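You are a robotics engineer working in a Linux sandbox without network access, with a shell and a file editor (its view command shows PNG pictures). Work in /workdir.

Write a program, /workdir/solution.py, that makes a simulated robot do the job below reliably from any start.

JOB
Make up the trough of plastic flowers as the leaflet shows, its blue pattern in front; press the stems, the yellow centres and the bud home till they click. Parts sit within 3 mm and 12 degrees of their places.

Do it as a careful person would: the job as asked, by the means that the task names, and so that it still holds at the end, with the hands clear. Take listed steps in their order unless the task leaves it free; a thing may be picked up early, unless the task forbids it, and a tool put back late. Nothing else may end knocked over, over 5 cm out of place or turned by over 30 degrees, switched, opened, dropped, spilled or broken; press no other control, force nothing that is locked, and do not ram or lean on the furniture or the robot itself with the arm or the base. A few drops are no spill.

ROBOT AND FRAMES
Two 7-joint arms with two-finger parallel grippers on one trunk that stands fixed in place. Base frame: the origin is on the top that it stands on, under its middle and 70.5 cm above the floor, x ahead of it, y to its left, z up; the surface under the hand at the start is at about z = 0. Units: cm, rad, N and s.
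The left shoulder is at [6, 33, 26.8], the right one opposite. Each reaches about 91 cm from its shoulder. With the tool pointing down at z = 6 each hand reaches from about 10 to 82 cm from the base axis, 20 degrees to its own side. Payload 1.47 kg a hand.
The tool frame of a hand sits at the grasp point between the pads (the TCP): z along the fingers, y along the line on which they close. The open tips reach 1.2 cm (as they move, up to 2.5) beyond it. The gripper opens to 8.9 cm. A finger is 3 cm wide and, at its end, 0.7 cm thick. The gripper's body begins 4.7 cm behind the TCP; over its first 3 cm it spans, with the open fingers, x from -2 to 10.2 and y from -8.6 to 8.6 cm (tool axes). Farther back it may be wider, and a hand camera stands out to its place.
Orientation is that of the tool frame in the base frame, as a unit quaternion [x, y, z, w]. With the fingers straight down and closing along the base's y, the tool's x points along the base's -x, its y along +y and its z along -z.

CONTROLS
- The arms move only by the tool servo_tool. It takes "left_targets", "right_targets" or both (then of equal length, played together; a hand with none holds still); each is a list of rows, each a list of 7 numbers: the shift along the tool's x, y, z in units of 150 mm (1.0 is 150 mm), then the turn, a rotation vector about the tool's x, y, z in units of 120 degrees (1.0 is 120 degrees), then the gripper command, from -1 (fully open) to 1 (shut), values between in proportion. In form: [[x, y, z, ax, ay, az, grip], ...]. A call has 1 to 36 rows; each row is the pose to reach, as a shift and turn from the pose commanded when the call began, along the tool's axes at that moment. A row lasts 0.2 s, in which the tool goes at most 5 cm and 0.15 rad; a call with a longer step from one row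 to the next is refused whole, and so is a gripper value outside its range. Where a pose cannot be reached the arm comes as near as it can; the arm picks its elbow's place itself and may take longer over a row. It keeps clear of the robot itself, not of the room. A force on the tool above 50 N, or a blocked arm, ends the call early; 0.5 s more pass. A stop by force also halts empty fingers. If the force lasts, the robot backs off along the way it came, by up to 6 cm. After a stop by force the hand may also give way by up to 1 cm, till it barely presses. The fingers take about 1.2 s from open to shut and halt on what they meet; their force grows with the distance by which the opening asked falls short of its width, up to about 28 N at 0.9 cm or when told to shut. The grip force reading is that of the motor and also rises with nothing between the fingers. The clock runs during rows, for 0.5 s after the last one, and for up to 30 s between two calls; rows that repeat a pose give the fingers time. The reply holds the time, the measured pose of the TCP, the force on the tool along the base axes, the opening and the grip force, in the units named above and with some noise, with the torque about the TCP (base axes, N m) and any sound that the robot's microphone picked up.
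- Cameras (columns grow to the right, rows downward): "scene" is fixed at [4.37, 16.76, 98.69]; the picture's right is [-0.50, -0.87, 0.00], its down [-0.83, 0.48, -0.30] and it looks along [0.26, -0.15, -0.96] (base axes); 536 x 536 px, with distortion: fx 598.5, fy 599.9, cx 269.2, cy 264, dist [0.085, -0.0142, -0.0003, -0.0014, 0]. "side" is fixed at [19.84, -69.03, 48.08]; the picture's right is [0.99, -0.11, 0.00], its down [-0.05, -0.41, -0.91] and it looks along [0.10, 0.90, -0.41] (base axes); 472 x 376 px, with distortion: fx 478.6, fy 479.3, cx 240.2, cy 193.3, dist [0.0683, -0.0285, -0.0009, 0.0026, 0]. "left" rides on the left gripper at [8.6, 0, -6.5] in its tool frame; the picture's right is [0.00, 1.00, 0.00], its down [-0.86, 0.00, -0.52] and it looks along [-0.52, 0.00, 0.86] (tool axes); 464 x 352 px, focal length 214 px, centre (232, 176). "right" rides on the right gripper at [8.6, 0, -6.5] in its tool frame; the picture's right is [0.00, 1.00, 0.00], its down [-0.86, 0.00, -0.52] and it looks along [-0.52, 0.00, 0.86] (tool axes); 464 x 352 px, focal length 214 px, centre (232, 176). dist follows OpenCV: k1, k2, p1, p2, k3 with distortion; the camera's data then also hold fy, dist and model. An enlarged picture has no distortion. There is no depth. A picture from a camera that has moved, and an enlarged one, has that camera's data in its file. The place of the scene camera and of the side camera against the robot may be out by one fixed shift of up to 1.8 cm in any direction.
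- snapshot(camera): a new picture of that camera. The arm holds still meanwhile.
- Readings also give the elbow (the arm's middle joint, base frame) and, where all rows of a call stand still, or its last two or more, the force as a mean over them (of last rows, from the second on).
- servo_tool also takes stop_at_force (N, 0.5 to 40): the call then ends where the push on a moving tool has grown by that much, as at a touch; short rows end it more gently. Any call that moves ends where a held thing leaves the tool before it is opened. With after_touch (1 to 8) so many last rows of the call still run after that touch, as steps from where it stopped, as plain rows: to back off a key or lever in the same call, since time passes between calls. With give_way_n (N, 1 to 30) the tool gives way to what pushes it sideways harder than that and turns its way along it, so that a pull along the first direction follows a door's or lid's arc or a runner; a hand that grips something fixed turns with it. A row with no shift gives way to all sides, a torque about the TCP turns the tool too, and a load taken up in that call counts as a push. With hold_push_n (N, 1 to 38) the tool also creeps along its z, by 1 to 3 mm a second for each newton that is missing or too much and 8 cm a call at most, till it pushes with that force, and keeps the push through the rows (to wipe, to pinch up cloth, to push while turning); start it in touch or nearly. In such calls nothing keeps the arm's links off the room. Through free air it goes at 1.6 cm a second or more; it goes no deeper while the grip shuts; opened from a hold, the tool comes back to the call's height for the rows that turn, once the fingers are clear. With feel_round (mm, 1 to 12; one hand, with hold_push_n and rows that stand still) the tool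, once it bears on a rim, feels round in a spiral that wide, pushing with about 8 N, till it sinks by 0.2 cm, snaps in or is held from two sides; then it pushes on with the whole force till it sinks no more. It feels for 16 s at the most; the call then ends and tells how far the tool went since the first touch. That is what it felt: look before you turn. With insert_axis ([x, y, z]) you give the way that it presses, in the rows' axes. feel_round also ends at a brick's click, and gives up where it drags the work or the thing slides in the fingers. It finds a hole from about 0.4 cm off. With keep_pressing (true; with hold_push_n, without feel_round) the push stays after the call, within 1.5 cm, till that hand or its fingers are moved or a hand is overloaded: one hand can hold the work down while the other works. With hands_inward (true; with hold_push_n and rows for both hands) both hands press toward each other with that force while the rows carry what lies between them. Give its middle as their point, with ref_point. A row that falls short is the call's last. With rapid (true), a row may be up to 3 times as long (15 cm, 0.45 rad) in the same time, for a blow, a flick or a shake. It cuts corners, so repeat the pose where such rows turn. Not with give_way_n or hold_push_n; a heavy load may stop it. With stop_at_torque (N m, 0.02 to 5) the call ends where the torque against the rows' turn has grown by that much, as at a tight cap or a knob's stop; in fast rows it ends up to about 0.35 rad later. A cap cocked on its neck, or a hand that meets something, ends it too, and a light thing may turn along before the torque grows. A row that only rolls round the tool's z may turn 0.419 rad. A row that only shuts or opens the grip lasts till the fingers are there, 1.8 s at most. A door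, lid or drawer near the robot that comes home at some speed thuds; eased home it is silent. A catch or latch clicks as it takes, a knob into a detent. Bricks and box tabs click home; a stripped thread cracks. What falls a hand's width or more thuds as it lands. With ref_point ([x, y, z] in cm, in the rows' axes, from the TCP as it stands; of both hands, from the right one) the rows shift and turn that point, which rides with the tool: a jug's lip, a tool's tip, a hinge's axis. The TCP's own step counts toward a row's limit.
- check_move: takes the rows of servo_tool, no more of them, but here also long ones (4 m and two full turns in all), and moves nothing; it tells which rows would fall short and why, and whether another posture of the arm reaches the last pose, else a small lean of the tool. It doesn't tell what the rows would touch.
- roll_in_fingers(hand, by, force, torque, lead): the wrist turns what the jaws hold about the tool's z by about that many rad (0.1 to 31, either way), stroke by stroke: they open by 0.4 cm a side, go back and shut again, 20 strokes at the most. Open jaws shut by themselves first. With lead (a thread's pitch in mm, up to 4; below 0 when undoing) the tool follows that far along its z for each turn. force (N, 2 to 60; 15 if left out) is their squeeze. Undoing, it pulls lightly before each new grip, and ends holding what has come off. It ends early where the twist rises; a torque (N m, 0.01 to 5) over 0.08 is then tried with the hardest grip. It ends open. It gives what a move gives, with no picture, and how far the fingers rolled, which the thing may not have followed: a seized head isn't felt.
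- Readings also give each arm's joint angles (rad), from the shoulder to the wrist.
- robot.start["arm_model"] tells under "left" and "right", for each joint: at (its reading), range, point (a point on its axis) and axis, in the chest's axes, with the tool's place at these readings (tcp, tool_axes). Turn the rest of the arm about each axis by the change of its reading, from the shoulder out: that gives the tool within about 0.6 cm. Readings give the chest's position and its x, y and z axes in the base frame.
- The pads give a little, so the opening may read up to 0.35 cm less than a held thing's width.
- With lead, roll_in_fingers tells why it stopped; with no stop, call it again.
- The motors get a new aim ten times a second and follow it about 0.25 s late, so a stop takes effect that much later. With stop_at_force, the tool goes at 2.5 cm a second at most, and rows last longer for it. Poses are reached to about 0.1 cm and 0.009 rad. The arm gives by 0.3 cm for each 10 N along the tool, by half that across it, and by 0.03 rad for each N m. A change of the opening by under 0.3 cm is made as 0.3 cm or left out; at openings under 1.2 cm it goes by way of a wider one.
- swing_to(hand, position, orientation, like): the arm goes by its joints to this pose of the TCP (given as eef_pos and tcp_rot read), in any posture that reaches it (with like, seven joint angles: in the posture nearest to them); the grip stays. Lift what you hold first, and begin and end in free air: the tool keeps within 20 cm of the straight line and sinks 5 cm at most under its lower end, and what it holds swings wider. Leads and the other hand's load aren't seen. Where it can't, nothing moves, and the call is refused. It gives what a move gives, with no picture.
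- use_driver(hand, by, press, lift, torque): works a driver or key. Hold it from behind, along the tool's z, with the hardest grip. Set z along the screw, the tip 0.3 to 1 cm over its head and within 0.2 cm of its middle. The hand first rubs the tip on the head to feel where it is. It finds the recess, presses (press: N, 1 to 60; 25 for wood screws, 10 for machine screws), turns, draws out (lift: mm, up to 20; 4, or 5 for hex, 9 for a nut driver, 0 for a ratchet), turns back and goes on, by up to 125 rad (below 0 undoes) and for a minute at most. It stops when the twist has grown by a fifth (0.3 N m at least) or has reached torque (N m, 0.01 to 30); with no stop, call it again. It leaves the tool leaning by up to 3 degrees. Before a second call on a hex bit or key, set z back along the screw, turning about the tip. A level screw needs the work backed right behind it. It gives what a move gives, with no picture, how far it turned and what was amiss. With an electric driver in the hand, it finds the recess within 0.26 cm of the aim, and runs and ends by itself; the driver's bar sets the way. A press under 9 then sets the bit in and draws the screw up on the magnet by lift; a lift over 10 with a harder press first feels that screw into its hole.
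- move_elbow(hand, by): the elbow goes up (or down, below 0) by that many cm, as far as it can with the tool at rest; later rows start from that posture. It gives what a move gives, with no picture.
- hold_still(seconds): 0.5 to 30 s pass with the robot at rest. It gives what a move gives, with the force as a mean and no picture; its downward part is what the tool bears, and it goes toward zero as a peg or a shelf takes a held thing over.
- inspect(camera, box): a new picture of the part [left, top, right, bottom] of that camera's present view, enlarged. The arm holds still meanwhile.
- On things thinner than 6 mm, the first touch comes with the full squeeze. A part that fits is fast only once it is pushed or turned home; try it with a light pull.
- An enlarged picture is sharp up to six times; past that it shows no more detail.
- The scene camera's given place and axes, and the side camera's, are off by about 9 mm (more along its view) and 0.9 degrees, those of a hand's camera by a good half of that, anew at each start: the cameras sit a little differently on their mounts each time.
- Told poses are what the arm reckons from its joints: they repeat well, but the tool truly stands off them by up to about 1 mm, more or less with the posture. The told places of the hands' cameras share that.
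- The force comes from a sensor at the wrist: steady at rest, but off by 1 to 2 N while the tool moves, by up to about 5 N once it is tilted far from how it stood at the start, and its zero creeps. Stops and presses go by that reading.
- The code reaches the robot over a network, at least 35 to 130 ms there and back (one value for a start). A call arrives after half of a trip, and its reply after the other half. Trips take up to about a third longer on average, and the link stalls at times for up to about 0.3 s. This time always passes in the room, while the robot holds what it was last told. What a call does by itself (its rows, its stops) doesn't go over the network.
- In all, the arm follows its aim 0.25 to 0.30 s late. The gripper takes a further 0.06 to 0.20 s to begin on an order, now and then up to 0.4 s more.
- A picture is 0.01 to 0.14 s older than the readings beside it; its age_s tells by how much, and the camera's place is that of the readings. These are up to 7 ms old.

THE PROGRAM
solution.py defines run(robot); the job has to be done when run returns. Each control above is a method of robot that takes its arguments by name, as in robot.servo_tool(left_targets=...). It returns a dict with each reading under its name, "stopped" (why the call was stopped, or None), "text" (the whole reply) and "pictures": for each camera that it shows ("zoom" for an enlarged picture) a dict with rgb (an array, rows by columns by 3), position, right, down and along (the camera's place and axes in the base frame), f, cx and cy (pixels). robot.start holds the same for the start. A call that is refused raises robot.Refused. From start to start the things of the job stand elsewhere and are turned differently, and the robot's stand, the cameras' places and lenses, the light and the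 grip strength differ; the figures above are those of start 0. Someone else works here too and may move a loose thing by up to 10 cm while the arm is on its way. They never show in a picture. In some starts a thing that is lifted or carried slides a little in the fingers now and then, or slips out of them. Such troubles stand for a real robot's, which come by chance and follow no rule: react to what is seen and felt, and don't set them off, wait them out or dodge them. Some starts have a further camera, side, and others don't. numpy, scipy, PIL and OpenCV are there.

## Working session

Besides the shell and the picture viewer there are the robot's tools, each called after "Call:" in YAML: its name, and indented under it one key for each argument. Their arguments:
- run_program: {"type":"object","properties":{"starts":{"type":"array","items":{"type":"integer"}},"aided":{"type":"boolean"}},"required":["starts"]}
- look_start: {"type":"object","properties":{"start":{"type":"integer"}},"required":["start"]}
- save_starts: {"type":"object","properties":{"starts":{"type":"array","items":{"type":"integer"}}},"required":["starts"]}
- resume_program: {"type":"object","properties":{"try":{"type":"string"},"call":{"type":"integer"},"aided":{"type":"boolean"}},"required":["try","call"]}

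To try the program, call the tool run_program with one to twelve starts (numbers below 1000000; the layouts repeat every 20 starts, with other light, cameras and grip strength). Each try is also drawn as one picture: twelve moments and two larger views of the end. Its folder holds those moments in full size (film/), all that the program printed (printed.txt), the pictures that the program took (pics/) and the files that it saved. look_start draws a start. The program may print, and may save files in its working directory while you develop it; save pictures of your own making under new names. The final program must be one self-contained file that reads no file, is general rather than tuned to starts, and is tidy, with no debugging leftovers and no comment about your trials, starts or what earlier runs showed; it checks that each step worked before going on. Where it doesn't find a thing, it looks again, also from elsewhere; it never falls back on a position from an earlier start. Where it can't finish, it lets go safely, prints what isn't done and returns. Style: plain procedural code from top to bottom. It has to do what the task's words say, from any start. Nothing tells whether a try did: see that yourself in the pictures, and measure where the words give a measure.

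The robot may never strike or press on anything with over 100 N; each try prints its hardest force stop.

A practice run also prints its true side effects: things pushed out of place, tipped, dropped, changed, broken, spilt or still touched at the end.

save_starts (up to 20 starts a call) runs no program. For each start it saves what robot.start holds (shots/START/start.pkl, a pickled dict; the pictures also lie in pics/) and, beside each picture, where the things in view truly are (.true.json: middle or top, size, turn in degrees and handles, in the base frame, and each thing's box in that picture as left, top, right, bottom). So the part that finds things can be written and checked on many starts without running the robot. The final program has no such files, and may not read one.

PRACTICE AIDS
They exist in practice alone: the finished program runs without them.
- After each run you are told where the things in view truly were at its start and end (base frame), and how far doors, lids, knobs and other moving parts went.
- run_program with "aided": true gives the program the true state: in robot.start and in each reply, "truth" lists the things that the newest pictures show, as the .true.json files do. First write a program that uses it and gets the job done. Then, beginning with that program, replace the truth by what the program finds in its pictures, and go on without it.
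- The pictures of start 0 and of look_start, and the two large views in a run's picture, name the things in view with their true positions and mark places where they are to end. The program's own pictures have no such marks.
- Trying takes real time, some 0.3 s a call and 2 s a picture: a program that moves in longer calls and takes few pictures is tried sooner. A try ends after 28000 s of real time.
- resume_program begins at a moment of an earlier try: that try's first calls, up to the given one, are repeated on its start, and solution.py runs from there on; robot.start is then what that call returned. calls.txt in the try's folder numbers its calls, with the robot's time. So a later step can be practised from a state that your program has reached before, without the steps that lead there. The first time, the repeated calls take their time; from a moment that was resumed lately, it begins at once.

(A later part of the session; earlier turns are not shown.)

```bash
cd /workdir; ls; ls src dev runs; wc -l src/*; cat src/00_head.py src/10_arms.py src/20_mesh.py src/25_shapes.py
```

```text
__pycache__
dev
pics
runs
shots
solution.py
src
start0
dev:
a.png
b.png
ba.py
base.py
c0.py
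cal0.npy
calyx.npy
det.py
dry.py
dryplan.py
hull.py
kin0.py
kin1.py
large.npy
leaf.npy
lib.py
log.py
m0.png
m1.png
mk.py
mkx.sh
ml.py
mock.py
mont.py
ov.py
pfit.py
plan0.py
q.py
r1.py
r2.py
r3.py
rect.py
shapefit.py
shapes0.py
small.npy
t1.py
t10.py
t11.py
t12.py
t2.py
t3.py
t4.py
t5.py
t6.py
t7.py
t8.py
t9.py
tr.py
v.png
v2.png
v_calyx.png
v_leaf.png
v_small.png
w.png
why.py
x.py

runs:
002_start1
003_start0
004_start0
005_start0
006_start15
007_start0
008_start0
009_start0
010_start0
011_start0
012_start0
013_start0
014_start0
015_start0
016_start0
017_start21
017_start22
017_start24
017_start34
017_start35
017_start38
018_start20
018_start22
019_start20
019_start22
020_start20
020_start22
020_start23
020_start25
021_start23
022_start20
022_start23
022_start25
022_start26

src:
00_head.py
10_arms.py
20_mesh.py
25_shapes.py
30_move.py
40_see.py
50_survey.py
55_find.py
60_plan.py
70_handle.py
80_job.py
   78 src/00_head.py
  127 src/10_arms.py
   73 src/20_mesh.py
   48 src/25_shapes.py
  280 src/30_move.py
  264 src/40_see.py
  171 src/50_survey.py
  178 src/55_find.py
  204 src/60_plan.py
  276 src/70_handle.py
  108 src/80_job.py
 1807 total
"""Make up the trough of plastic flowers as the leaflet shows.

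Units are cm, N and degrees (joint angles in rad). A pose is a 4 x 4 matrix.
The file runs from the bottom layer up: poses, the arms, the shapes of the
parts, clearance and moves, seeing, handling, and last the job itself.
"""
from functools import cache, lru_cache
from itertools import combinations, product

import cv2
import numpy as np
from scipy import ndimage
from scipy.optimize import least_squares, linear_sum_assignment
from scipy.spatial import cKDTree
from scipy.spatial.distance import cdist
from scipy.spatial.transform import Rotation

HANDS = ('left', 'right')
UP = np.array([0., 0., 1.])
NOW = {}      # the robot, its latest readings and the place of the bench
ARMS = {}     # per hand: joints, camera mount, opening and load
THINGS = []   # what has been found: dicts with kind, colour and pose


class Trouble(Exception):
    """A step did not work out; the caller may try it anew."""


# ---------------------------------------------------------------- poses

def frame(place=(0, 0, 0), axes=np.eye(3)):
    pose = np.eye(4)
    pose[:3, :3], pose[:3, 3] = axes, place
    return pose


def turned(axis, degrees):
    return frame(axes=Rotation.from_euler(axis, degrees, degrees=True).as_matrix())


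def shifted(pose, by):
    return frame(pose[:3, 3] + by, pose[:3, :3])


def inv(pose):
    return frame(-pose[:3, :3].T @ pose[:3, 3], pose[:3, :3].T)


def carry(pose, points):
    return np.asarray(points, float) @ pose[:3, :3].T + pose[:3, 3]


def unit(vectors):
    return vectors / (np.linalg.norm(vectors, axis=-1, keepdims=True) + 1e-12)


def apart(a, b):
    """Distance and angle between two poses."""
    step = inv(a) @ b
    return np.linalg.norm(step[:3, 3]), np.degrees(Rotation.from_matrix(step[:3, :3]).magnitude())


def tilt(pose):
    return np.degrees(np.arccos(np.clip(pose[2, 2], -1, 1)))


def heading(pose):
    return np.degrees(np.arctan2(pose[1, 0] - pose[0, 1], pose[0, 0] + pose[1, 1]))


def wrapped(degrees, period=360.):
    return (degrees + period / 2) % period - period / 2


def downward(yaw, lean=0., roll=0.):
    """Tool pointing down with its camera toward yaw; lean raises the camera."""
    return turned('z', yaw) @ turned('x', 180) @ turned('y', lean) @ turned('x', roll)


# ---------------------------------------------------------------- the arms

UPPER_ARM = np.array([5.25, 0, 29.3])
FOREARM = np.array([-7.75, 0, 34.25])
WRIST = np.array([-7.6, 0, 24.68])
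WIDEST = 8.9


def about_z(angle):
    c, s, o = np.cos(angle), np.sin(angle), np.zeros(len(angle))
    return np.stack([c, -s, o, s, c, o, o, o, o + 1], -1).reshape(-1, 3, 3)


def about_y(angle):
    c, s, o = np.cos(angle), np.sin(angle), np.zeros(len(angle))
    return np.stack([c, o, s, o, o + 1, o, -s, o, c], -1).reshape(-1, 3, 3)


def read_arms(start):
    for hand in HANDS:
        model = start['arm_model'][hand]
        back, signs = np.eye(3), []
        for axis, at, k in zip(model['axis'], model['at'], (2, 1, 2, 1, 2, 1, 2)):
            signs.append(np.sign((back @ axis)[k]))
            back = back @ Rotation.from_rotvec(-at * unit(np.array(axis))).as_matrix()
        ARMS[hand] = dict(
            signs=np.array(signs), range=np.array(model['range']),
            shoulder=np.array(model['point'][0]) + start['chest position'],
            roll=np.radians(heading(back @ np.array(model['tool_axes']).T)),
            gap=start[hand + '_finger_gap'], load=None, mount=np.eye(4))


def links(hand, joints):
    """Origins and axes of the seven links, for each row of joint angles."""
    arm = ARMS[hand]
    t = np.atleast_2d(joints) * arm['signs']
    axes = [about_z(t[:, 0])]
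    for k in range(1, 6):
        axes.append(axes[-1] @ (about_y if k % 2 else about_z)(t[:, k]))
    axes.append(axes[-1] @ about_z(t[:, 6] + arm['roll']))
    shoulder = np.tile(arm['shoulder'], (len(t), 1))
    elbow = shoulder + axes[2] @ UPPER_ARM
    wrist = elbow + axes[3] @ FOREARM
    origins = [shoulder, shoulder, elbow, elbow, wrist, wrist, wrist + axes[5] @ WRIST]
    return np.stack(origins, 1), np.stack(axes, 1)


def tool_at(hand, joints):
    origins, axes = links(hand, joints)
    return frame(origins[0, 6], axes[0, 6])


def postures(hand, pose, count=240):
    """Joint angles that give this tool pose, sampled along the last joint."""
    arm = ARMS[hand]
    t7 = np.linspace(-3.0, 3.0, count)
    sixth = pose[:3, :3] @ about_z(-t7 - arm['roll'])
    line = pose[:3, 3] - sixth @ WRIST - arm['shoulder']
    span = np.linalg.norm(line, axis=1)
    a, b = np.linalg.norm(UPPER_ARM), np.linalg.norm(FOREARM)
    bend = (span ** 2 - a ** 2 - b ** 2) / (2 * a * b)
    t4 = np.arctan2(*UPPER_ARM[::2]) - np.arctan2(*FOREARM[::2]) + np.arccos(np.clip(bend, -1, 1))
    chord = UPPER_ARM + about_y(t4) @ FOREARM
    slant = np.arctan2(chord[:, 0], chord[:, 2])
    aim = about_z(np.arctan2(line[:, 1], line[:, 0])) @ about_y(np.arccos(line[:, 2] / span))
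    y = np.einsum('nji,nj->ni', aim, sixth[:, :, 1])
    swivel = -np.cos(t4 - slant) * y[:, 2] / (np.sin(t4 - slant) * np.hypot(y[:, 0], y[:, 1]) + 1e-12)
    found = []
    for side in (1, -1):
        psi = np.arctan2(y[:, 1], y[:, 0]) + side * np.arccos(np.clip(swivel, -1, 1))
        third = aim @ about_z(psi) @ about_y(-slant)
        rest = np.swapaxes(third @ about_y(t4), 1, 2) @ sixth
        t5, t6 = np.arctan2(-rest[:, 0, 1], rest[:, 1, 1]), np.arctan2(-rest[:, 2, 0], rest[:, 2, 2])
        for s in (1, -1):
            t1 = np.arctan2(s * third[:, 1, 2], s * third[:, 0, 2])
            t2 = s * np.arccos(np.clip(third[:, 2, 2], -1, 1))
            t3 = np.arctan2(s * third[:, 2, 1], -s * third[:, 2, 0])
            joints = np.stack([t1, t2, t3, t4, t5, t6, t7], 1) * arm['signs']
            inside = ((joints > arm['range'][:, 0] + 0.1) & (joints < arm['range'][:, 1] - 0.1)).all(1)
            found.append(joints[inside & (abs(bend) < 0.985) & (abs(swivel) < 1)])
    return np.concatenate(found)


def tip_reach(gap):
    """How far the finger tips stand beyond the tool point at this opening."""
    return np.sqrt(5.5 ** 2 - (gap / 2 - 0.9) ** 2) - 3.0


def chain(points, radius):
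    """Balls (x, y, z, r) along a broken line."""
    balls = [[*points[0], radius]]
        count = int(np.ceil(np.linalg.norm(np.subtract(b, a)) / radius))
        balls += [[*p, radius] for p in np.linspace(a, b, count + 1)[1:]]
    return balls


ARM_HULL = [
    (1, chain([(0, 0, 0), (0, -8, 0), (0, -8, 9), (0, 0, 13), (0, 0, 20)], 5.5)),
    (2, chain([(-5.25, 0, -9), (-3, -5, -4), (0, -6, 0)], 5.5)),
    (3, chain([(0, 6, 0), (-7.75, 3, 3), (-7.75, 0, 16)], 6.0)),
    (4, chain([(0, 0, -18), (0, 8, -9), (0, 8, 0), (0, -2, 0)], 4.8)),
    (5, chain([(0, 0, 0), (-7.6, 0, 0)], 5.3) + chain([(-7.6, 0, 4), (-7.6, 0, 9)], 4.6))]
ARM_LINK = np.array([k for k, balls in ARM_HULL for _ in balls])
ARM_BALLS = np.array([ball for _, balls in ARM_HULL for ball in balls], float)


@lru_cache(maxsize=200)
def hand_balls(gap):
    """The gripper, its fingers and its camera as balls in the tool frame."""
    tip, y = tip_reach(gap), gap / 2
    half = chain([(x, y + 0.35, tip - z) for x, z in ((-1.15, 3.7), (-1.15, 0.36), (1.15, 0.36), (1.15, 3.7))], 0.36)
    half += chain([(0, y + 0.7, tip - 1.3), (0, y + 0.7, tip - 3.7)], 0.7)
    for x in (-0.6, 0.6):
        half += chain([(x, y + 1.3, tip - 4.9), (x, y + 2.8, tip - 6.0), (x / 3, 4.1 + 0.36 * gap, tip - 7.0)], 1.3)
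        half += [[x, 1.1, -6.7, 2.2], [x, 3.3, -6.7, 2.2]]
    half += [[0, 0.7, -9.5, 3.4], [0, 2.2, -9.5, 3.4], [0, 1.5, -13, 4.0]]
    middle = [[-4.2, 0, -9, 2.3], [-4.2, 0, -11.3, 2.3], [8.9, 0, -7.0, 2.3], [6.2, 0, -10.2, 1.4]]
    return np.vstack([half, np.array(half) * [1, -1, 1, 1], middle])


def arm_points(hand, joints):
    origins, axes = links(hand, joints)
    centres = ARM_BALLS[:, :3] * [1, 1 if hand == 'left' else -1, 1]
    return origins[:, ARM_LINK] + np.einsum('nkij,kj->nki', axes[:, ARM_LINK], centres)


# ---------------------------------------------------------------- shapes

def grid_faces(rows, columns, closed):
    index = np.arange(rows * columns).reshape(rows, columns)
    if closed:
        index = np.c_[index, index[:, 0]]
    a, b, c, d = (part.ravel() for part in (index[:-1, :-1], index[:-1, 1:], index[1:, 1:], index[1:, :-1]))
    return np.r_[np.c_[a, b, c], np.c_[a, c, d]]


def lathe(profile, sides=20):
    """A round piece from (radius, height) pairs."""
    angles = np.arange(sides) * 2 * np.pi / sides
    points = [(r * np.cos(a), r * np.sin(a), z) for r, z in profile for a in angles]
    return [(np.array(points), grid_faces(len(profile), sides, True))]


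def slab(profile, corner, pose=np.eye(4)):
    """A box-like piece with cut corners from (half length, half width, height) rings."""
    points = []
    for x, y, z in profile:
        cut = min(corner, x / 2, y / 2)
        half = [(x, y - cut, z), (x - cut, y, z), (cut - x, y, z), (-x, y - cut, z)]
        points += half + [(-u, -v, w) for u, v, w in half]
    return [(carry(pose, points), grid_faces(len(profile), 8, True))]


def brick(x, y, low, high, corner=0.02, pose=np.eye(4)):
    return slab([(0.01, 0.01, low), (x, y, low), (x, y, high), (0.01, 0.01, high)], corner, pose)


def hub(radius, height):
    return lathe([(0.01, 0), (radius, 0), (radius, height), (0.01, height)])


def petals(count, ribs):
    """A ring of petals. A rib is radius, height, half width, and how far its ends lie in and up."""
    points = [(r - inward * a * a, half * a, z + rise * a * a)
              for r, z, half, inward, rise in ribs for a in np.linspace(-1, 1, 5)]
    return [(carry(turned('z', 360 * k / count), points), grid_faces(len(ribs), 5, False)) for k in range(count)]


def thinned(points, step):
    return points[np.unique(np.round(points / step) @ [1e8, 1e4, 1], return_index=True)[1]]


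def surface(pieces, step):
    """Points all over the pieces, about a step apart."""
    cloud = []
    for points, faces in pieces:
        for a, b, c in points[faces]:
            n, m, o = (int(np.linalg.norm(side) / step) + 2 for side in (a - b, b - c, c - a))
            a, b, c = (a, b, c) if n <= min(m, o) else (b, c, a) if m <= o else (c, a, b)
            cloud.append(np.linspace(np.linspace(a, b, min(n, m, o)), c, max(n, m, o)).reshape(-1, 3))
    return thinned(np.vstack(cloud), step)


def shape(pieces, unseen=(), step=0.22, **facts):
    """Join pieces to one mesh. Unseen pieces have another colour: they only take up room."""
    starts = np.cumsum([0] + [len(points) for points, _ in pieces])
    points = np.vstack([points for points, _ in pieces])
    faces = np.vstack([faces + start for (_, faces), start in zip(pieces, starts)])
    sides = {}
    for k, face in enumerate(faces):
        for a, b in zip(face, np.roll(face, 1)):
            sides.setdefault((min(a, b), max(a, b)), []).append(k)
    cloud = surface([*pieces, *unseen], step)
    middle = np.array([0, 0, (cloud[:, 2].min() + cloud[:, 2].max()) / 2])
    return dict(pieces=pieces, points=points, faces=faces, edges=np.array(list(sides)), cloud=cloud, middle=middle,
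                beside=np.array([(pair[0], pair[-1]) for pair in sides.values()]), height=cloud[:, 2].max(),
                radius=np.linalg.norm(cloud - middle, axis=1).max(), **facts)


FOOT = [(0.01, 0), (0.38, 0), (0.49, 0.15), (0.49, 3.7)]
COLLAR = 4.06
PIN = 3.65
SOIL = 6.2
ROUND = 15
RODS = ('short', 'medium', 'long', 'bud')
HOLES = np.array([[-7.5, 0, SOIL], [0, 0, SOIL], [7.5, 0, SOIL], [4.0, 2.4, SOIL]])


def stem(length):
    shaft = [(0.7, 3.85), (0.7, COLLAR), (0.42, COLLAR), (0.42, length - PIN)]
    pin = [(0.26, length - PIN), (0.26, length - 0.12), (0.19, length), (0.01, length)]
    return shape(lathe(FOOT + shaft + pin, 14), period=ROUND)


def pads(gap):
    """The ends of the fingers in the tool frame."""
    pieces = []
    for side in (0, 180):
        pose = turned('z', side) @ frame([0.06 * (1 - side / 90), gap / 2, tip_reach(gap) - 2.03]) @ turned('x', -90)
        pieces += brick(1.5, 1.95, 0, 0.2, 0.28, pose) + brick(1.5, 2.06, 0.2, 0.7, 0.18, pose) + brick(0.72, 1.3, 0.7, 1.39, 0.35, pose)
    return shape(pieces)


SHAPES = dict(
    board=shape(brick(14.5, 27, 0, 0.8, pose=frame([3, 0, 0])), step=2),
    rack=shape(brick(2, 9.5, 0, 3)),
    trough=shape(slab([(10.4, 3.75, 0), (10.75, 4.1, 6.8), (10.4, 3.75, 6.8), (10.4, 3.75, SOIL), (0.01, 0.01, SOIL)], 0.6), period=360),
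    short=stem(11.8), medium=stem(14.8), long=stem(17.8),
    bud=shape(lathe(FOOT + [(0.36, 3.7), (0.36, 14.8), (0.75, 15.33), (0.8, 15.93), (0.01, 15.93)], 14),
              lathe([(0.8, 15.93), (0.98, 16.64), (0.81, 17.62), (0.19, 18.54), (0.01, 18.54)]), period=ROUND),
    leaf=shape(hub(0.79, 1.37) + petals(2, [
        [0.66, 0.52, 0.21, 0.02, -0.11], [1.21, 0.92, 0.94, -0.11, 0.12], [1.73, 1.18, 1.15, -0.03, 0.18],
        [2.35, 1.45, 1.09, 0.05, 0.2], [3.01, 1.62, 0.72, 0.09, 0.12], [3.61, 1.53, 0.12, 0.02, 0.03]]), period=180),
    calyx=shape(hub(0.8, 1.16) + petals(5, [
        [0.56, 0.66, 0.11, 0.04, 0.05], [0.92, 0.78, 0.41, -0.07, 0.09], [1.19, 0.88, 0.47, -0.04, 0.05],
        [1.5, 0.99, 0.42, -0.05, 0], [1.79, 1.02, 0.3, 0.08, 0.01]]), period=72),
    large=shape(hub(0.61, 0.6) + petals(6, [
        [0.55, 0.22, 0.3, 0.08, 0], [1.61, 0.48, 0.84, 0.15, -0.04], [2.49, 0.73, 1.22, 0.39, -0.11],
        [2.67, 1.01, 1.39, 0.38, -0.06], [2.82, 1.63, 1.18, 0.2, -0.09], [2.94, 2.06, 0.84, 0.12, 0.03],
        [3.0, 2.27, 0.43, 0.06, 0.01]]), period=60),
    small=shape(hub(0.61, 0.6) + petals(5, [
        [0.55, 0.2, 0.33, 0.11, 0], [1.29, 0.35, 0.78, 0.24, -0.03], [1.72, 0.45, 1.05, 0.35, -0.04],
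        [1.85, 0.83, 1.14, 0.35, -0.09], [1.98, 1.43, 0.92, 0.26, 0.1], [2.04, 1.78, 0.65, 0.11, -0.07],
        [2.06, 1.86, 0.28, 0.05, 0.01]]), period=72),
    centre=shape(lathe([(0.01, 0), (0.805, 0), (0.805, 1.57), (0.4, 1.99), (0.01, 1.99)]), period=ROUND))
```

```bash
cd /workdir; cat src/30_move.py src/40_see.py
```

```text
# ---------------------------------------------------------------- clearance

BOARD_TOP = 0.8
# A zone is the pose of its middle and its half sizes. Those of the furniture are given from
# the bench frame, which lies on the table under the trough's place on the board.
FURNITURE = [
    (frame([2.45, 46.75, 0]) @ turned('z', -9.4), (11, 16.8, 41.5)),   # trolley
    (frame([26.75, 52.5, 0]) @ turned('z', 4), (8.8, 20.3, 110)),      # shelves
    (frame([6, -45, 0]), (17, 15.5, 7.5)),                             # mallet and box
    (frame([38.5, -53.5, 0]), (21.5, 16.5, 30)),                       # cans and bottle
    (frame([30.1, 2, 11.1]) @ turned('y', 27), (5, 21.2, 15.5))]       # leaflet
BOARD = (frame([3, 0, 0]), (14.5, 27, BOARD_TOP))
TABLE = (frame([45, 15, -5]), (55, 105, 5))
POST = (frame([0.25, 0, 0]), (8.25, 6, 110))
FREE_AIR = 1.2


def on_bench(zones):
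    return [(NOW['bench'] @ pose, half) for pose, half in zones]


def points_of(things):
    return np.vstack([carry(thing['pose'], SHAPES[thing['kind']]['cloud']) for thing in things] + [[0, 0, -99]])


def all_but(*things):
    """The things that stand about, less these and less what a hand holds."""
    left_out = [*things, *(ARMS[hand]['load'] for hand in HANDS)]
    return [thing for thing in THINGS if not any(thing is other for other in left_out)]


def forget(thing):
    THINGS[:] = [other for other in THINGS if other is not thing]


def surroundings(hand, things, parked=False):
    """All that this hand's arm has to keep off: zones, points of things, the robot."""
    other = HANDS[hand == 'left']
    joints = ARMS[other]['park'] if parked else joints_now(other)
    balls = hand_balls(WIDEST)[::4]
    robot = [np.c_[arm_points(other, joints)[0], ARM_BALLS[:, 3]],
             np.c_[carry(tool_at(other, joints), balls[:, :3]), balls[:, 3] + 1.5]]
    for x, y, z in (ARMS[h]['shoulder'] for h in HANDS):
        robot.append(chain([(x, y, -2), (x, y, 0)], 6.6) + chain([(x, y, 4), (x, y, z - 6)], 5.0))
    points = points_of(things)
    return dict(zones=[(inv(pose), half) for pose, half in on_bench(FURNITURE + [BOARD] + NOW['unknown']) + [TABLE, POST]],
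                things=cKDTree(points), sketch=cKDTree(thinned(points, 0.8)), robot=np.vstack(robot), others=len(robot[0]) + len(robot[1]))


def room_at(points, radii, around, robot, enough=4.0):
    """Least gap between each set of balls and the surroundings, as far as it matters."""
    flat = points.reshape(-1, 3)
    reach = enough + radii.max()
    gap = around['sketch' if radii.min() > 4 else 'things'].query(flat, distance_upper_bound=reach)[0]
    robot = robot[np.linalg.norm(robot[:, :3] - np.clip(robot[:, :3], flat.min(0), flat.max(0)), axis=1) < reach + robot[:, 3]]
    gap = np.minimum(gap, (cdist(flat, robot[:, :3]) - robot[:, 3]).min(1, initial=99))
    for inward, half in around['zones']:
        beyond = np.maximum(abs(carry(inward, flat)) - half, 0)
        gap = np.minimum(gap, np.sqrt(np.einsum('ij,ij->i', beyond, beyond)))
    return np.minimum((gap.reshape(points.shape[:2]) - radii).min(1), enough)


def hand_room(poses, balls, around, enough=4.0):
    poses = np.asarray(poses)
    points = np.einsum('nij,kj->nki', poses[:, :3, :3], balls[:, :3]) + poses[:, None, :3, 3]
    return room_at(points, balls[:, 3], around, around['robot'], enough)


def arm_room(hand, joints, around):
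    """Least gap of the arm to its surroundings and to itself, for each row of joint angles."""
    points, far = arm_points(hand, joints), ARM_LINK >= 4
    room = np.minimum(room_at(points[:, far], ARM_BALLS[far, 3], around, around['robot']),
                      room_at(points[:, ~far], ARM_BALLS[~far, 3], around, around['robot'][:around['others']]))
    origins, axes = links(hand, joints)
    ends = origins[:, 6, None] + np.einsum('nij,kj->nki', axes[:, 6], [[0, 0, -2], [0, 0, -9], [8.9, 0, -7]])
    ends, radii = np.concatenate([ends, points[:, far]], 1), np.r_[3, 4.5, 2, ARM_BALLS[far, 3]]
    own = np.linalg.norm(ends[:, :, None] - points[:, None, ARM_LINK == 1], axis=3) - radii[:, None] - 7.0
    return np.minimum(room, own.min((1, 2)))


def load_balls(thing, grasp):
    """Balls round a thing that is held; grasp is its pose in the tool frame."""
    cloud = thinned(SHAPES[thing['kind']]['cloud'], 0.7 + 0.8 * (thing['kind'] == 'trough'))
    return np.c_[carry(grasp, cloud), np.full(len(cloud), 0.1)]


def carried_balls(hand):
    arm = ARMS[hand]
    balls = hand_balls(NOW['read'][hand + '_finger_gap'])
    return balls if arm['load'] is None else np.vstack([balls, load_balls(arm['load'], arm['load']['grasp'])])


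def best_postures(hand, poses, around, first=None):
    """Postures for the first pose, best first, from which the arm can follow all the poses; and their costs."""
    first = joints = postures(hand, poses[0], 120) if first is None else first
    room, strain = np.full(len(first), 9.), np.zeros(len(first))
    for k, pose in enumerate(poses):
        following = postures(hand, pose, 480) if k else first
        if not len(following) or not (room > 0.5).any():
            return first[:0], strain[:0]
        steps = cdist(joints, following)
        joints = following[steps.argmin(1)]
        room = np.where(steps.min(1) < 0.9, np.minimum(room, arm_room(hand, joints, around)), -1)
        spare = np.minimum(joints - ARMS[hand]['range'][:, 0], ARMS[hand]['range'][:, 1] - joints)
        strain = np.maximum(strain, 6 * np.maximum(0.45 - spare, 0).sum(1) + 2 * steps.min(1))
    cost = (1.5 * np.maximum(4 - room, 0) + strain + abs(first[:, 2]) + 0.6 * abs(first[:, 4])
            + 0.15 * abs(first - joints_now(hand)).sum(1))
    ranks = [k for k in np.argsort(cost) if room[k] > 0.5]
    return first[ranks], cost[ranks]


def find_way(hand, goal, around, patience):
    """Postures that lead to the goal along straight, clear lines of the joints; two trees grow till they meet."""
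    start, balls, chance = joints_now(hand), carried_balls(hand), NOW['chance']
    low, high = ARMS[hand]['range'][:, 0] + 0.1, ARMS[hand]['range'][:, 1] - 0.1

    def room(joints):
        origins, axes = links(hand, joints)
        poses = np.concatenate([axes[:, 6], origins[:, 6, :, None]], 2)
        return np.minimum(arm_room(hand, joints, around), hand_room(poses, balls, around)), origins[:, 6]

    ends = np.minimum(room(np.array([start, goal]))[0] - 0.25, FREE_AIR)

    def clear(a, b, margin):
        count = int(np.ceil(abs((b - a) * [6, 6, 4, 4, 3, 3, 1.5]).max() * 5)) + 2
        for share in (np.linspace(0, 1, 7), np.linspace(0, 1, count)):
            joints = a + (b - a) * share[:, None]
            need = np.minimum(*(end + margin ** 2 * abs(joints - near).max(1) for end, near in zip(ends, (start, goal))))
            gap, path = room(joints)
            stray = np.linalg.norm(path - (path[0] + (path[-1] - path[0]) * share[:, None]), axis=1).max()
            if (gap < np.minimum(need, margin)).any() or stray > 15 or path[:, 2].min() < path[[0, -1], 2].min() - 3.5 or path[:, 0].min() < 0:
                return False
        return True

    if clear(start, goal, 2.0):
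        return [goal]
    trees = [[[start]], [[goal]]]
    for turn in range(patience):
        margin, side = 2.0 if turn < 250 else 1.1, turn % 2
        root = trees[side][0][0]
        if turn < 8:
            lifted = np.vstack([postures(hand, shifted(tool_at(hand, root), (5 + 3 * turn) * UP)), root])[:-1]
            aim = lifted[np.linalg.norm(lifted - root, axis=1).argmin()] if len(lifted) else root
        else:
            aim = np.clip(root + (trees[1 - side][0][0] - root) * chance.uniform(0, 1, 7) ** 2 + chance.normal(0, chance.uniform(0.1, 0.9), 7), low, high)
        branch = min(trees[side], key=lambda way: np.linalg.norm(way[-1] - aim))
        stop = branch[-1] + (aim - branch[-1]) / max(1, np.linalg.norm(aim - branch[-1]) / chance.uniform(0.3, 1.5 + 2 * (turn < 8)))
        if not clear(branch[-1], stop, margin):
            continue
        trees[side].append([*branch, stop])
        for other in sorted(trees[1 - side], key=lambda way: np.linalg.norm(way[-1] - stop))[:3]:
            if clear(stop, other[-1], margin):
                way = [*branch, stop, *other[::-1]][::1 - 2 * side]
                short = [0]
                while short[-1] < len(way) - 1:
                    short.append(next(k for k in range(len(way) - 1, short[-1], -1) if k == short[-1] + 1 or clear(way[short[-1]], way[k], margin)))
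                return [way[k] for k in short[1:]]
    return []


# ---------------------------------------------------------------- moves

def order(control, **arguments):
    """Call one of the robot's controls and keep its readings."""
    try:
        reply = getattr(NOW['robot'], control)(**arguments)
    except NOW['robot'].Refused as refusal:
        raise Trouble(f'{control} was refused: {refusal}') from None
    if 'left_eef_pos' in reply:
        NOW['read'] = reply
    NOW['clicks'] += any(line.startswith('heard') and ('snap' in line or 'click' in line) for line in reply.get('text', '').splitlines())
    NOW['settled'] = control in ('hold_still', 'snapshot', 'inspect')
    return reply


def tool(hand):
    read = NOW['read']
    return frame(read[hand + '_eef_pos'], Rotation.from_quat(read[hand + '_tcp_rot']).as_matrix())


def joints_now(hand):
    return np.array(NOW['read'][hand + '_joint angles'], float)


def force(hand):
    return np.array(NOW['read'][hand + '_contact_force'], float)


def opening(hand):
    return NOW['read'][hand + '_finger_gap']


def gripping(hand):
    return opening(hand) > 0.35 and NOW['read'][hand + '_grasp_force'] > 2


def check_grip(hand):
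    load = ARMS[hand]['load']
    if load is not None and not gripping(hand):
        ARMS[hand]['load'] = None
        forget(load)
        raise Trouble(f"the {load['colour']} {load['kind']} is not in the fingers")


def servo(hand, step, pace=3.0, rest=0, **options):
    """Move by a step given in the tool frame, at most pace cm a row, then rest some rows."""
    shift, turn = step[:3, 3], Rotation.from_matrix(step[:3, :3]).as_rotvec()
    count = int(np.clip(np.ceil(max(np.linalg.norm(shift) / pace, np.linalg.norm(turn) / 0.1)), 1, 36 - rest))
    grip = float(np.clip(1 - 2 * ARMS[hand]['gap'] / WIDEST, -1, 1))
    rows = [[*(shift * k / count / 15), *(turn * k / count / np.radians(120)), grip]
            for k in [*range(1, count + 1), *[count] * rest]]
    return order('servo_tool', **{hand + '_targets': np.array(rows).tolist()}, **options)


def slide(hand, by, **options):
    """Shift the tool by a vector given in the base frame."""
    return servo(hand, frame(tool(hand)[:3, :3].T @ by), **options)


def glide(hand, pose, **options):
    """Go straight to a pose nearby."""
    return servo(hand, inv(tool(hand)) @ pose, **options)


def set_gap(hand, gap):
    ARMS[hand]['gap'] = float(np.clip(gap, 0, WIDEST))
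    return servo(hand, np.eye(4))


def swing(hand, goals):
    """Go through free air to the first of these postures that there is a way to."""
    around = surroundings(hand, all_but())
    for patience, goal in product((250, 2000), goals[:32:8]):
        way = find_way(hand, goal, around, patience)
        for joints in way:
            pose = tool_at(hand, joints)
            try:
                reply = order('swing_to', hand=hand, position=pose[:3, 3].tolist(), like=joints.tolist(),
                              orientation=Rotation.from_matrix(pose[:3, :3]).as_quat().tolist())
            except Trouble:
                break
            if reply['stopped'] or apart(tool(hand), pose)[0] > 1:
                raise Trouble(f'the {hand} arm was stopped on its way')
            check_grip(hand)
            if joints is way[-1]:
                return
    raise Trouble(f'there is no free way for the {hand} arm')


def is_parked(hand):
    return abs(joints_now(hand) - ARMS[hand]['park']).max() < 0.3


def park(hand):
    if not is_parked(hand):
        swing(hand, [ARMS[hand]['park']])


def go_to(hand, poses, gap=None):
    """Swing to the first pose, in a posture from which the arm can glide through the others."""
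    park(HANDS[hand == 'left'])
    if gap is not None:
        if hand_room([tool(hand)], hand_balls(gap), surroundings(hand, all_but()))[0] < 1:
            slide(hand, 4 * UP, stop_at_force=8)
        set_gap(hand, gap)
    swing(hand, best_postures(hand, poses, surroundings(hand, all_but()))[0])


def can_glide(hand, poses, around, room=0.8):
    """Whether the hand, with what it holds, can go straight through these poses from where it is."""
    poses = [tool(hand), *poses]
    path = []
    for a, b in zip(poses, poses[1:]):
        turn, count = Rotation.from_matrix((inv(a) @ b)[:3, :3]).as_rotvec(), int(np.dot(apart(a, b), [1, 0.2])) + 1
        path += [shifted(a @ frame(axes=Rotation.from_rotvec(turn * k / count).as_matrix()), (b - a)[:3, 3] * k / count)
                 for k in range(1, count + 1)]
    return (hand_room(path, carried_balls(hand), around, 1.5).min() >= room
            and len(best_postures(hand, poses, around, joints_now(hand)[None])[0]) > 0)


# ---------------------------------------------------------------- seeing

LENS = frame([8.63, 0, -6.52]) @ turned('y', -31.15) @ turned('z', 90)
# Each colour is a stretch of (log red/green, log green/blue), from pale to deep.
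HUES = [('green', (-0.17, 0.20), (-0.80, 1.00)), ('green', (-0.30, 0.27), (-1.00, 0.78)),
        ('red', (0.55, 0.04), (1.50, -0.03)), ('pink', (0.27, -0.15), (1.30, -0.70)),
        ('orange', (0.33, 0.62), (0.85, 1.20)), ('yellow', (0.09, 0.72), (0.13, 1.60)),
        ('wood', (0.09, 0.20), (0.15, 0.42)), ('grey', (0.02, 0.00), (-0.08, 0.03)),
        ('room', (-0.20, 0.05), (-0.70, 0.22)), ('room', (-0.25, -0.08), (-1.40, -0.30))]
COLOURS = ('green', 'red', 'pink', 'orange', 'yellow')
WOOD = np.array([0.13, 0.28])


def chroma(rgb):
    logs = np.log(rgb + 10.)
    return logs[..., :2] - logs[..., 1:]


def colour_cast(rgb):
    """How far the board's colour in this picture lies from its usual one."""
    values = chroma(rgb[::3, ::3].astype(np.float32))[rgb[::3, ::3].max(2) > 50]
    middle = WOOD
    for _ in range(10):
        near = values[np.linalg.norm(values - middle, axis=1) < 0.13]
        if len(near) < 300:
            return np.zeros(2)
        middle = near.mean(0)
    return middle - WOOD


def likeness(view, colour):
    """For each pixel, from 0 to 1, how surely it has this colour."""
    if colour not in view['maps']:
        smooth = view['smooth']
        light = smooth.mean(2)
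        usual = np.percentile(light[::4, ::4], 70)
        if colour == 'dark':
            lead = (0.58 * usual - light) / (0.05 * usual + 1)
        else:
            glare = np.clip((smooth[..., :2].min(2, keepdims=True) - 220) / 26, 0, 1)
            values = (chroma(smooth) - view['cast'].astype(np.float32)) * (1 + glare * np.float32([0, 1.8]))
            own, other = np.full((2, *light.shape), 9, np.float32)
            for name, pale, deep in HUES:
                x, y = values[..., 0] - pale[0], values[..., 1] - pale[1]
                dx, dy = deep[0] - pale[0], deep[1] - pale[1]
                share = np.clip((x * dx + y * dy) / (dx * dx + dy * dy), 0, 1)
                nearest = own if name == colour else other
                np.minimum(nearest, np.hypot(x - share * dx, y - share * dy), out=nearest)
            lead = np.minimum((other - own) / 0.035, (smooth.max(2) - 14) / 3)
            if colour == 'yellow':
                lead = np.where(glare[..., 0] > 0, np.maximum(lead, 0), lead)
        view['maps'][colour] = (0.5 + 0.5 * np.tanh(lead / 2)).astype(np.float32)
    return view['maps'][colour]


def as_view(picture, hand=None):
    told = frame(picture['position'], np.array([picture['right'], picture['down'], picture['along']]).T)
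    if hand:
        axes = Rotation.from_matrix([tool(hand)[:3, :3], (told @ inv(LENS))[:3, :3]]).mean().as_matrix()
        told = frame(tool(hand)[:3, 3], axes) @ LENS
    return dict(hand=hand, told=told, f=picture['f'], centre=np.array([picture['cx'], picture['cy']]) - 0.5,
                size=np.array(picture['rgb'].shape[1::-1]), maps={}, dist=picture.get('dist', (0, 0)),
                smooth=cv2.GaussianBlur(picture['rgb'].astype(np.float32), (0, 0), 0.9),
                cast=ARMS[hand]['cast'] if hand else colour_cast(picture['rgb']),
                gap=opening(hand) if hand else None)


def view_from(hand, pose):
    """The whole view that the hand's camera would have with the tool at this pose."""
    return dict(ARMS[hand]['view'], told=pose @ LENS, gap=opening(hand))


def look(hand, points=None, margin=1.0):
    """A new view from the hand's camera, enlarged to these points and a margin round them."""
    if not NOW['settled']:
        order('hold_still', seconds=0.5)
    if points is None:
        return as_view(order('snapshot', camera=hand)['pictures'][hand], hand)
    whole = view_from(hand, tool(hand))
    spots, depth = pixels(whole, points)
    spare = (margin * whole['f'] / depth)[:, None]
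    low, high = np.clip((spots - spare).min(0), 0, whole['size']), np.clip((spots + spare).max(0), 0, whole['size'])
    half = whole['size'] * np.clip(((high - low) / whole['size']).max(), 1 / 6, 0.99) / 2
    middle = np.clip((low + high) / 2, half, whole['size'] - half)
    box = np.round(np.r_[middle - half, middle + half]).astype(int).tolist()
    return as_view(order('inspect', camera=hand, box=box)['pictures']['zoom'], hand)


def eye(view):
    """The camera's true pose, from the told one and its measured seat on the hand."""
    return view['told'] @ ARMS[view['hand']]['mount'] if view['hand'] else view['told']


def tool_in(view):
    return view['told'] @ inv(LENS)


def in_tool(view):
    """The same view with the tool frame as its world, for what rides with the hand."""
    return dict(view, told=LENS)


def pixels(view, points):
    """Where points fall in a view, and their depth."""
    seen = carry(inv(eye(view)), points)
    depth = np.maximum(seen[..., 2], 0.5)
    flat = seen[..., :2] / depth[..., None]
    square = np.minimum((flat ** 2).sum(-1, keepdims=True), 2)
    return flat * (1 + view['dist'][0] * square + view['dist'][1] * square ** 2) * view['f'] + view['centre'], depth


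def within(view, spots, border=0):
    return ((spots > border) & (spots < view['size'] - 1 - border)).all(-1)


def sample(image, spots):
    return cv2.remap(image, np.clip(spots, -9, 9999).astype(np.float32), None, cv2.INTER_LINEAR)


def silhouette(view, form, pose, scale=1.0):
    spots = (pixels(view, carry(pose, form['points']))[0] + 0.5) * scale - 0.5
    mask = np.zeros((view['size'][::-1] * scale).astype(int), np.uint8)
    for corners in np.round(np.clip(spots, -2e4, 2e4) * 8).astype(np.int32)[form['faces']]:
        cv2.fillConvexPoly(mask, corners, 1, shift=3)
    return mask


def outline(view, form, pose, count=200):
    """Points of a shape that lie on its outline in a view, and the outward directions there."""
    spots = pixels(view, carry(pose, form['points']))[0]
    a, b, c = spots[form['faces']].transpose(1, 0, 2)
    facing = (b - a)[:, 0] * (c - a)[:, 1] > (b - a)[:, 1] * (c - a)[:, 0]
    one, two = form['beside'].T
    edges = form['edges'][(facing[one] != facing[two]) | (one == two)]
    lines = spots[edges[:, 1]] - spots[edges[:, 0]]
    ends = np.r_[0, np.cumsum(np.minimum(np.linalg.norm(lines, axis=1), 3000))]
    marks = np.arange(0.5, ends[-1], 2.5)
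    k = np.searchsorted(ends, marks) - 1
    share = ((marks - ends[k]) / (ends[k + 1] - ends[k]))[:, None]
    points = form['points'][edges[k, 0]] * (1 - share) + form['points'][edges[k, 1]] * share
    spots, across = pixels(view, carry(pose, points))[0], unit(lines[k] @ [[0, 1], [-1, 0]])
    keep = np.flatnonzero(within(view, spots, 7))
    mask = silhouette(view, form, pose)
    left, right = (mask[tuple(np.round(spots[keep] + s * across[keep]).astype(int).T[::-1])].astype(int) for s in (-2, 2))
    across[keep] *= (left - right)[:, None]
    keep = keep[left != right]
    keep = keep[np.linspace(0, len(keep) - 1, min(count, len(keep))).astype(int)]
    return points[keep], across[keep], edges[k[keep]], share[keep]


def finger_zones(gap):
    tip, y = tip_reach(gap), gap / 2
    zones = [(frame([0, 0, -12]), (3, 5.3, 7.7))]
    for side in (1, -1):
        zones += [(frame([0, side * (y + 0.35), tip - 2.05]), (1.56, 0.41, 2.11)),
                  (frame([0, side * (y + 1.0), tip - 2.4]), (0.81, 0.36, 1.76)),
                  (frame([0, side * (y + 2.2), tip - 7]), (2.15, 2.1, 3.15))]
    return zones


def in_sight(view, points, others=(), zones=(), fingers=True):
    """Which points the camera sees past its own fingers, the points of other things and zones."""
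    spots, depth = pixels(view, points)
    free = within(view, spots, 1)
    if 'blind' in view:
        free[free] = view['blind'][tuple(spots[free].round().astype(int).T[::-1])] == 0
    if fingers and view['hand']:
        zones = [*zones, *((tool_in(view) @ pose, half) for pose, half in finger_zones(view['gap']))]
    for pose, half in zones:
        origin = carry(inv(pose), eye(view)[:3, 3])
        rays = carry(inv(pose), points) - origin + 1e-9
        a, b = (-np.array(half) - origin) / rays, (half - origin) / rays
        enter, leave = np.minimum(a, b).max(-1), np.maximum(a, b).min(-1)
        free &= ~((enter < leave) & (enter < 1) & (leave > 0))
    if len(others) and free.any():
        cell = 0.15 * view['f'] / np.median(depth[free])
        near, theirs = pixels(view, others)
        shown = within(view, near, -cell)
        nearest = np.full((view['size'] / cell).astype(int) + 4, 999, np.float32)
        np.minimum.at(nearest, tuple((near[shown] / cell + 1).astype(int).T), theirs[shown])
        nearest = cv2.erode(nearest, np.ones((3, 3)))
        free[free] = nearest[tuple((spots[free] / cell + 1).astype(int).T)] > depth[free] - 0.2
    return free


def blind_to(view, things):
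    """The same view without the places where these things are, be they in front or behind."""
    blind = np.zeros(view['size'][::-1], np.uint8)
    for thing in things:
        form = SHAPES[thing['kind']]
        spot, depth = pixels(view, carry(thing['pose'], form['middle']))
        if depth > 3 and within(view, spot, -2 * form['radius'] * view['f'] / depth):
            width = 2 * int(0.22 * view['f'] / depth + 1.5) + 1
            blind |= cv2.dilate(silhouette(view, form, thing['pose']), np.ones((width, width)))
    return dict(view, blind=blind)


def find_edges(view, colour, spots, across, reach):
    """How far out from each spot the colour ends, in pixels, and whether it plainly does."""
    steps = np.arange(-reach - 5, reach + 6)
    line = spots[:, None] + steps[:, None] * across[:, None]
    aside = across[:, None] @ [[0, 1], [-1, 0]]
    shade = sum(sample(view['smooth'], line + s * aside) for s in (-1, 0, 1)) / 3
    slope = np.linalg.norm(np.gradient(np.sqrt(shade + 20), axis=1), axis=2)
    alike = ndimage.uniform_filter1d(sample(likeness(view, colour), line), 3, axis=1)
    drop = alike[:, 1:-9] - alike[:, 9:-1]
    if colour == 'green':
        vivid = ndimage.uniform_filter1d(np.linalg.norm(chroma(shade), axis=2), 3, axis=1)
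        drop = np.maximum(drop, alike[:, 1:-9] * (vivid[:, 1:-9] - vivid[:, 9:-1]))
    peak = (slope[:, 5:-5] >= slope[:, 4:-6]) & (slope[:, 5:-5] >= slope[:, 6:-4])
    score = peak * np.sqrt(slope[:, 5:-5]) * (drop > 0.3) * drop * within(view, line[:, 5:-5], 5) / (1 + (steps[5:-5] / reach) ** 2)
    rows, best = np.arange(len(spots)), score.argmax(1)
    before, at, after = (slope[rows, best + 5 + s] for s in (-1, 0, 1))
    return best - reach + np.clip((after - before) / (2 * (2 * at - before - after) + 1e-6), -0.5, 0.5), score.max(1) > 0


def nudged(pose, change):
    return pose @ frame(change[:3], Rotation.from_rotvec(change[3:]).as_matrix())


def fit(form, colour, pose, views, others=(), doubt=(1, 1, 1, 20, 20, 20), reaches=(0.7, 0.5, 0.3, 0.2, 0.12, 0.08),
        fingers=True, pivot=None):
    """Move a shape till its outline lies on the edges of its colour in all the views.

    doubt is how far off the given pose may be along and about the axes of the pivot, a frame
    on the shape. Returns the pose and the share of the visible outline that was found.
    """
    pivot = frame(form['middle']) if pivot is None else pivot
    start, change, drift = pose @ pivot, np.zeros(6), np.zeros((len(views), 2))
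    prior = 1 / np.r_[doubt[:3], np.radians(doubt[3:]), [0.025] * drift.size] ** 2
    found = 0.
    for reach in reaches:
        placed = nudged(start, change)
        rows, gaps, weights, good, total = [], [], [], 0, 0
        for k, view in enumerate(views):
            points, across = outline(view, form, placed @ inv(pivot))[:2]
            points = carry(inv(pivot), points)
            free = in_sight(view, carry(placed, points), others, fingers=fingers)
            points, across = points[free], across[free]
            if len(points) < 8:
                continue
            spots, depth = pixels(view, carry(placed, points))
            size = depth / view['f']
            gap, plain = find_edges(view, colour, spots + drift[k] / size[:, None], across, int(np.clip(reach / size.mean(), 2, 70)))
            row = np.zeros((len(points), len(prior)))
            for j, step in enumerate(np.eye(6) * 1e-4):
                row[:, j] = ((pixels(view, carry(nudged(start, change + step), points))[0] - spots) * across).sum(1) * size / 1e-4
            row[:, 6 + 2 * k:8 + 2 * k] = across
            rows.append(row[plain])
            gaps.append((gap * size)[plain])
            weights.append(np.full(plain.sum(), 40 / max(len(points), 60) / (0.012 + 0.2 * size.mean()) ** 2))
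            good += (plain & (abs(gap) * size < 0.04 + size)).sum()
            total += len(points)
        if not total or sum(map(len, gaps)) < 8:
            return pose, 0.
        rows, gaps, weights = np.vstack(rows), np.concatenate(gaps), np.concatenate(weights)
        step, state = np.zeros(len(prior)), np.r_[change, drift.ravel()]
        for width in reach * np.array([0.6, 0.4, 0.25, 0.2]):
            trust = weights / (1 + ((gaps - rows @ step) / width) ** 2) ** 2
            step = np.linalg.solve(rows.T * trust @ rows + np.diag(prior), rows.T * trust @ gaps - prior * state)
        change, drift, found = change + step[:6], drift + step[6:].reshape(-1, 2), good / total
    return nudged(start, change) @ inv(pivot), found
```

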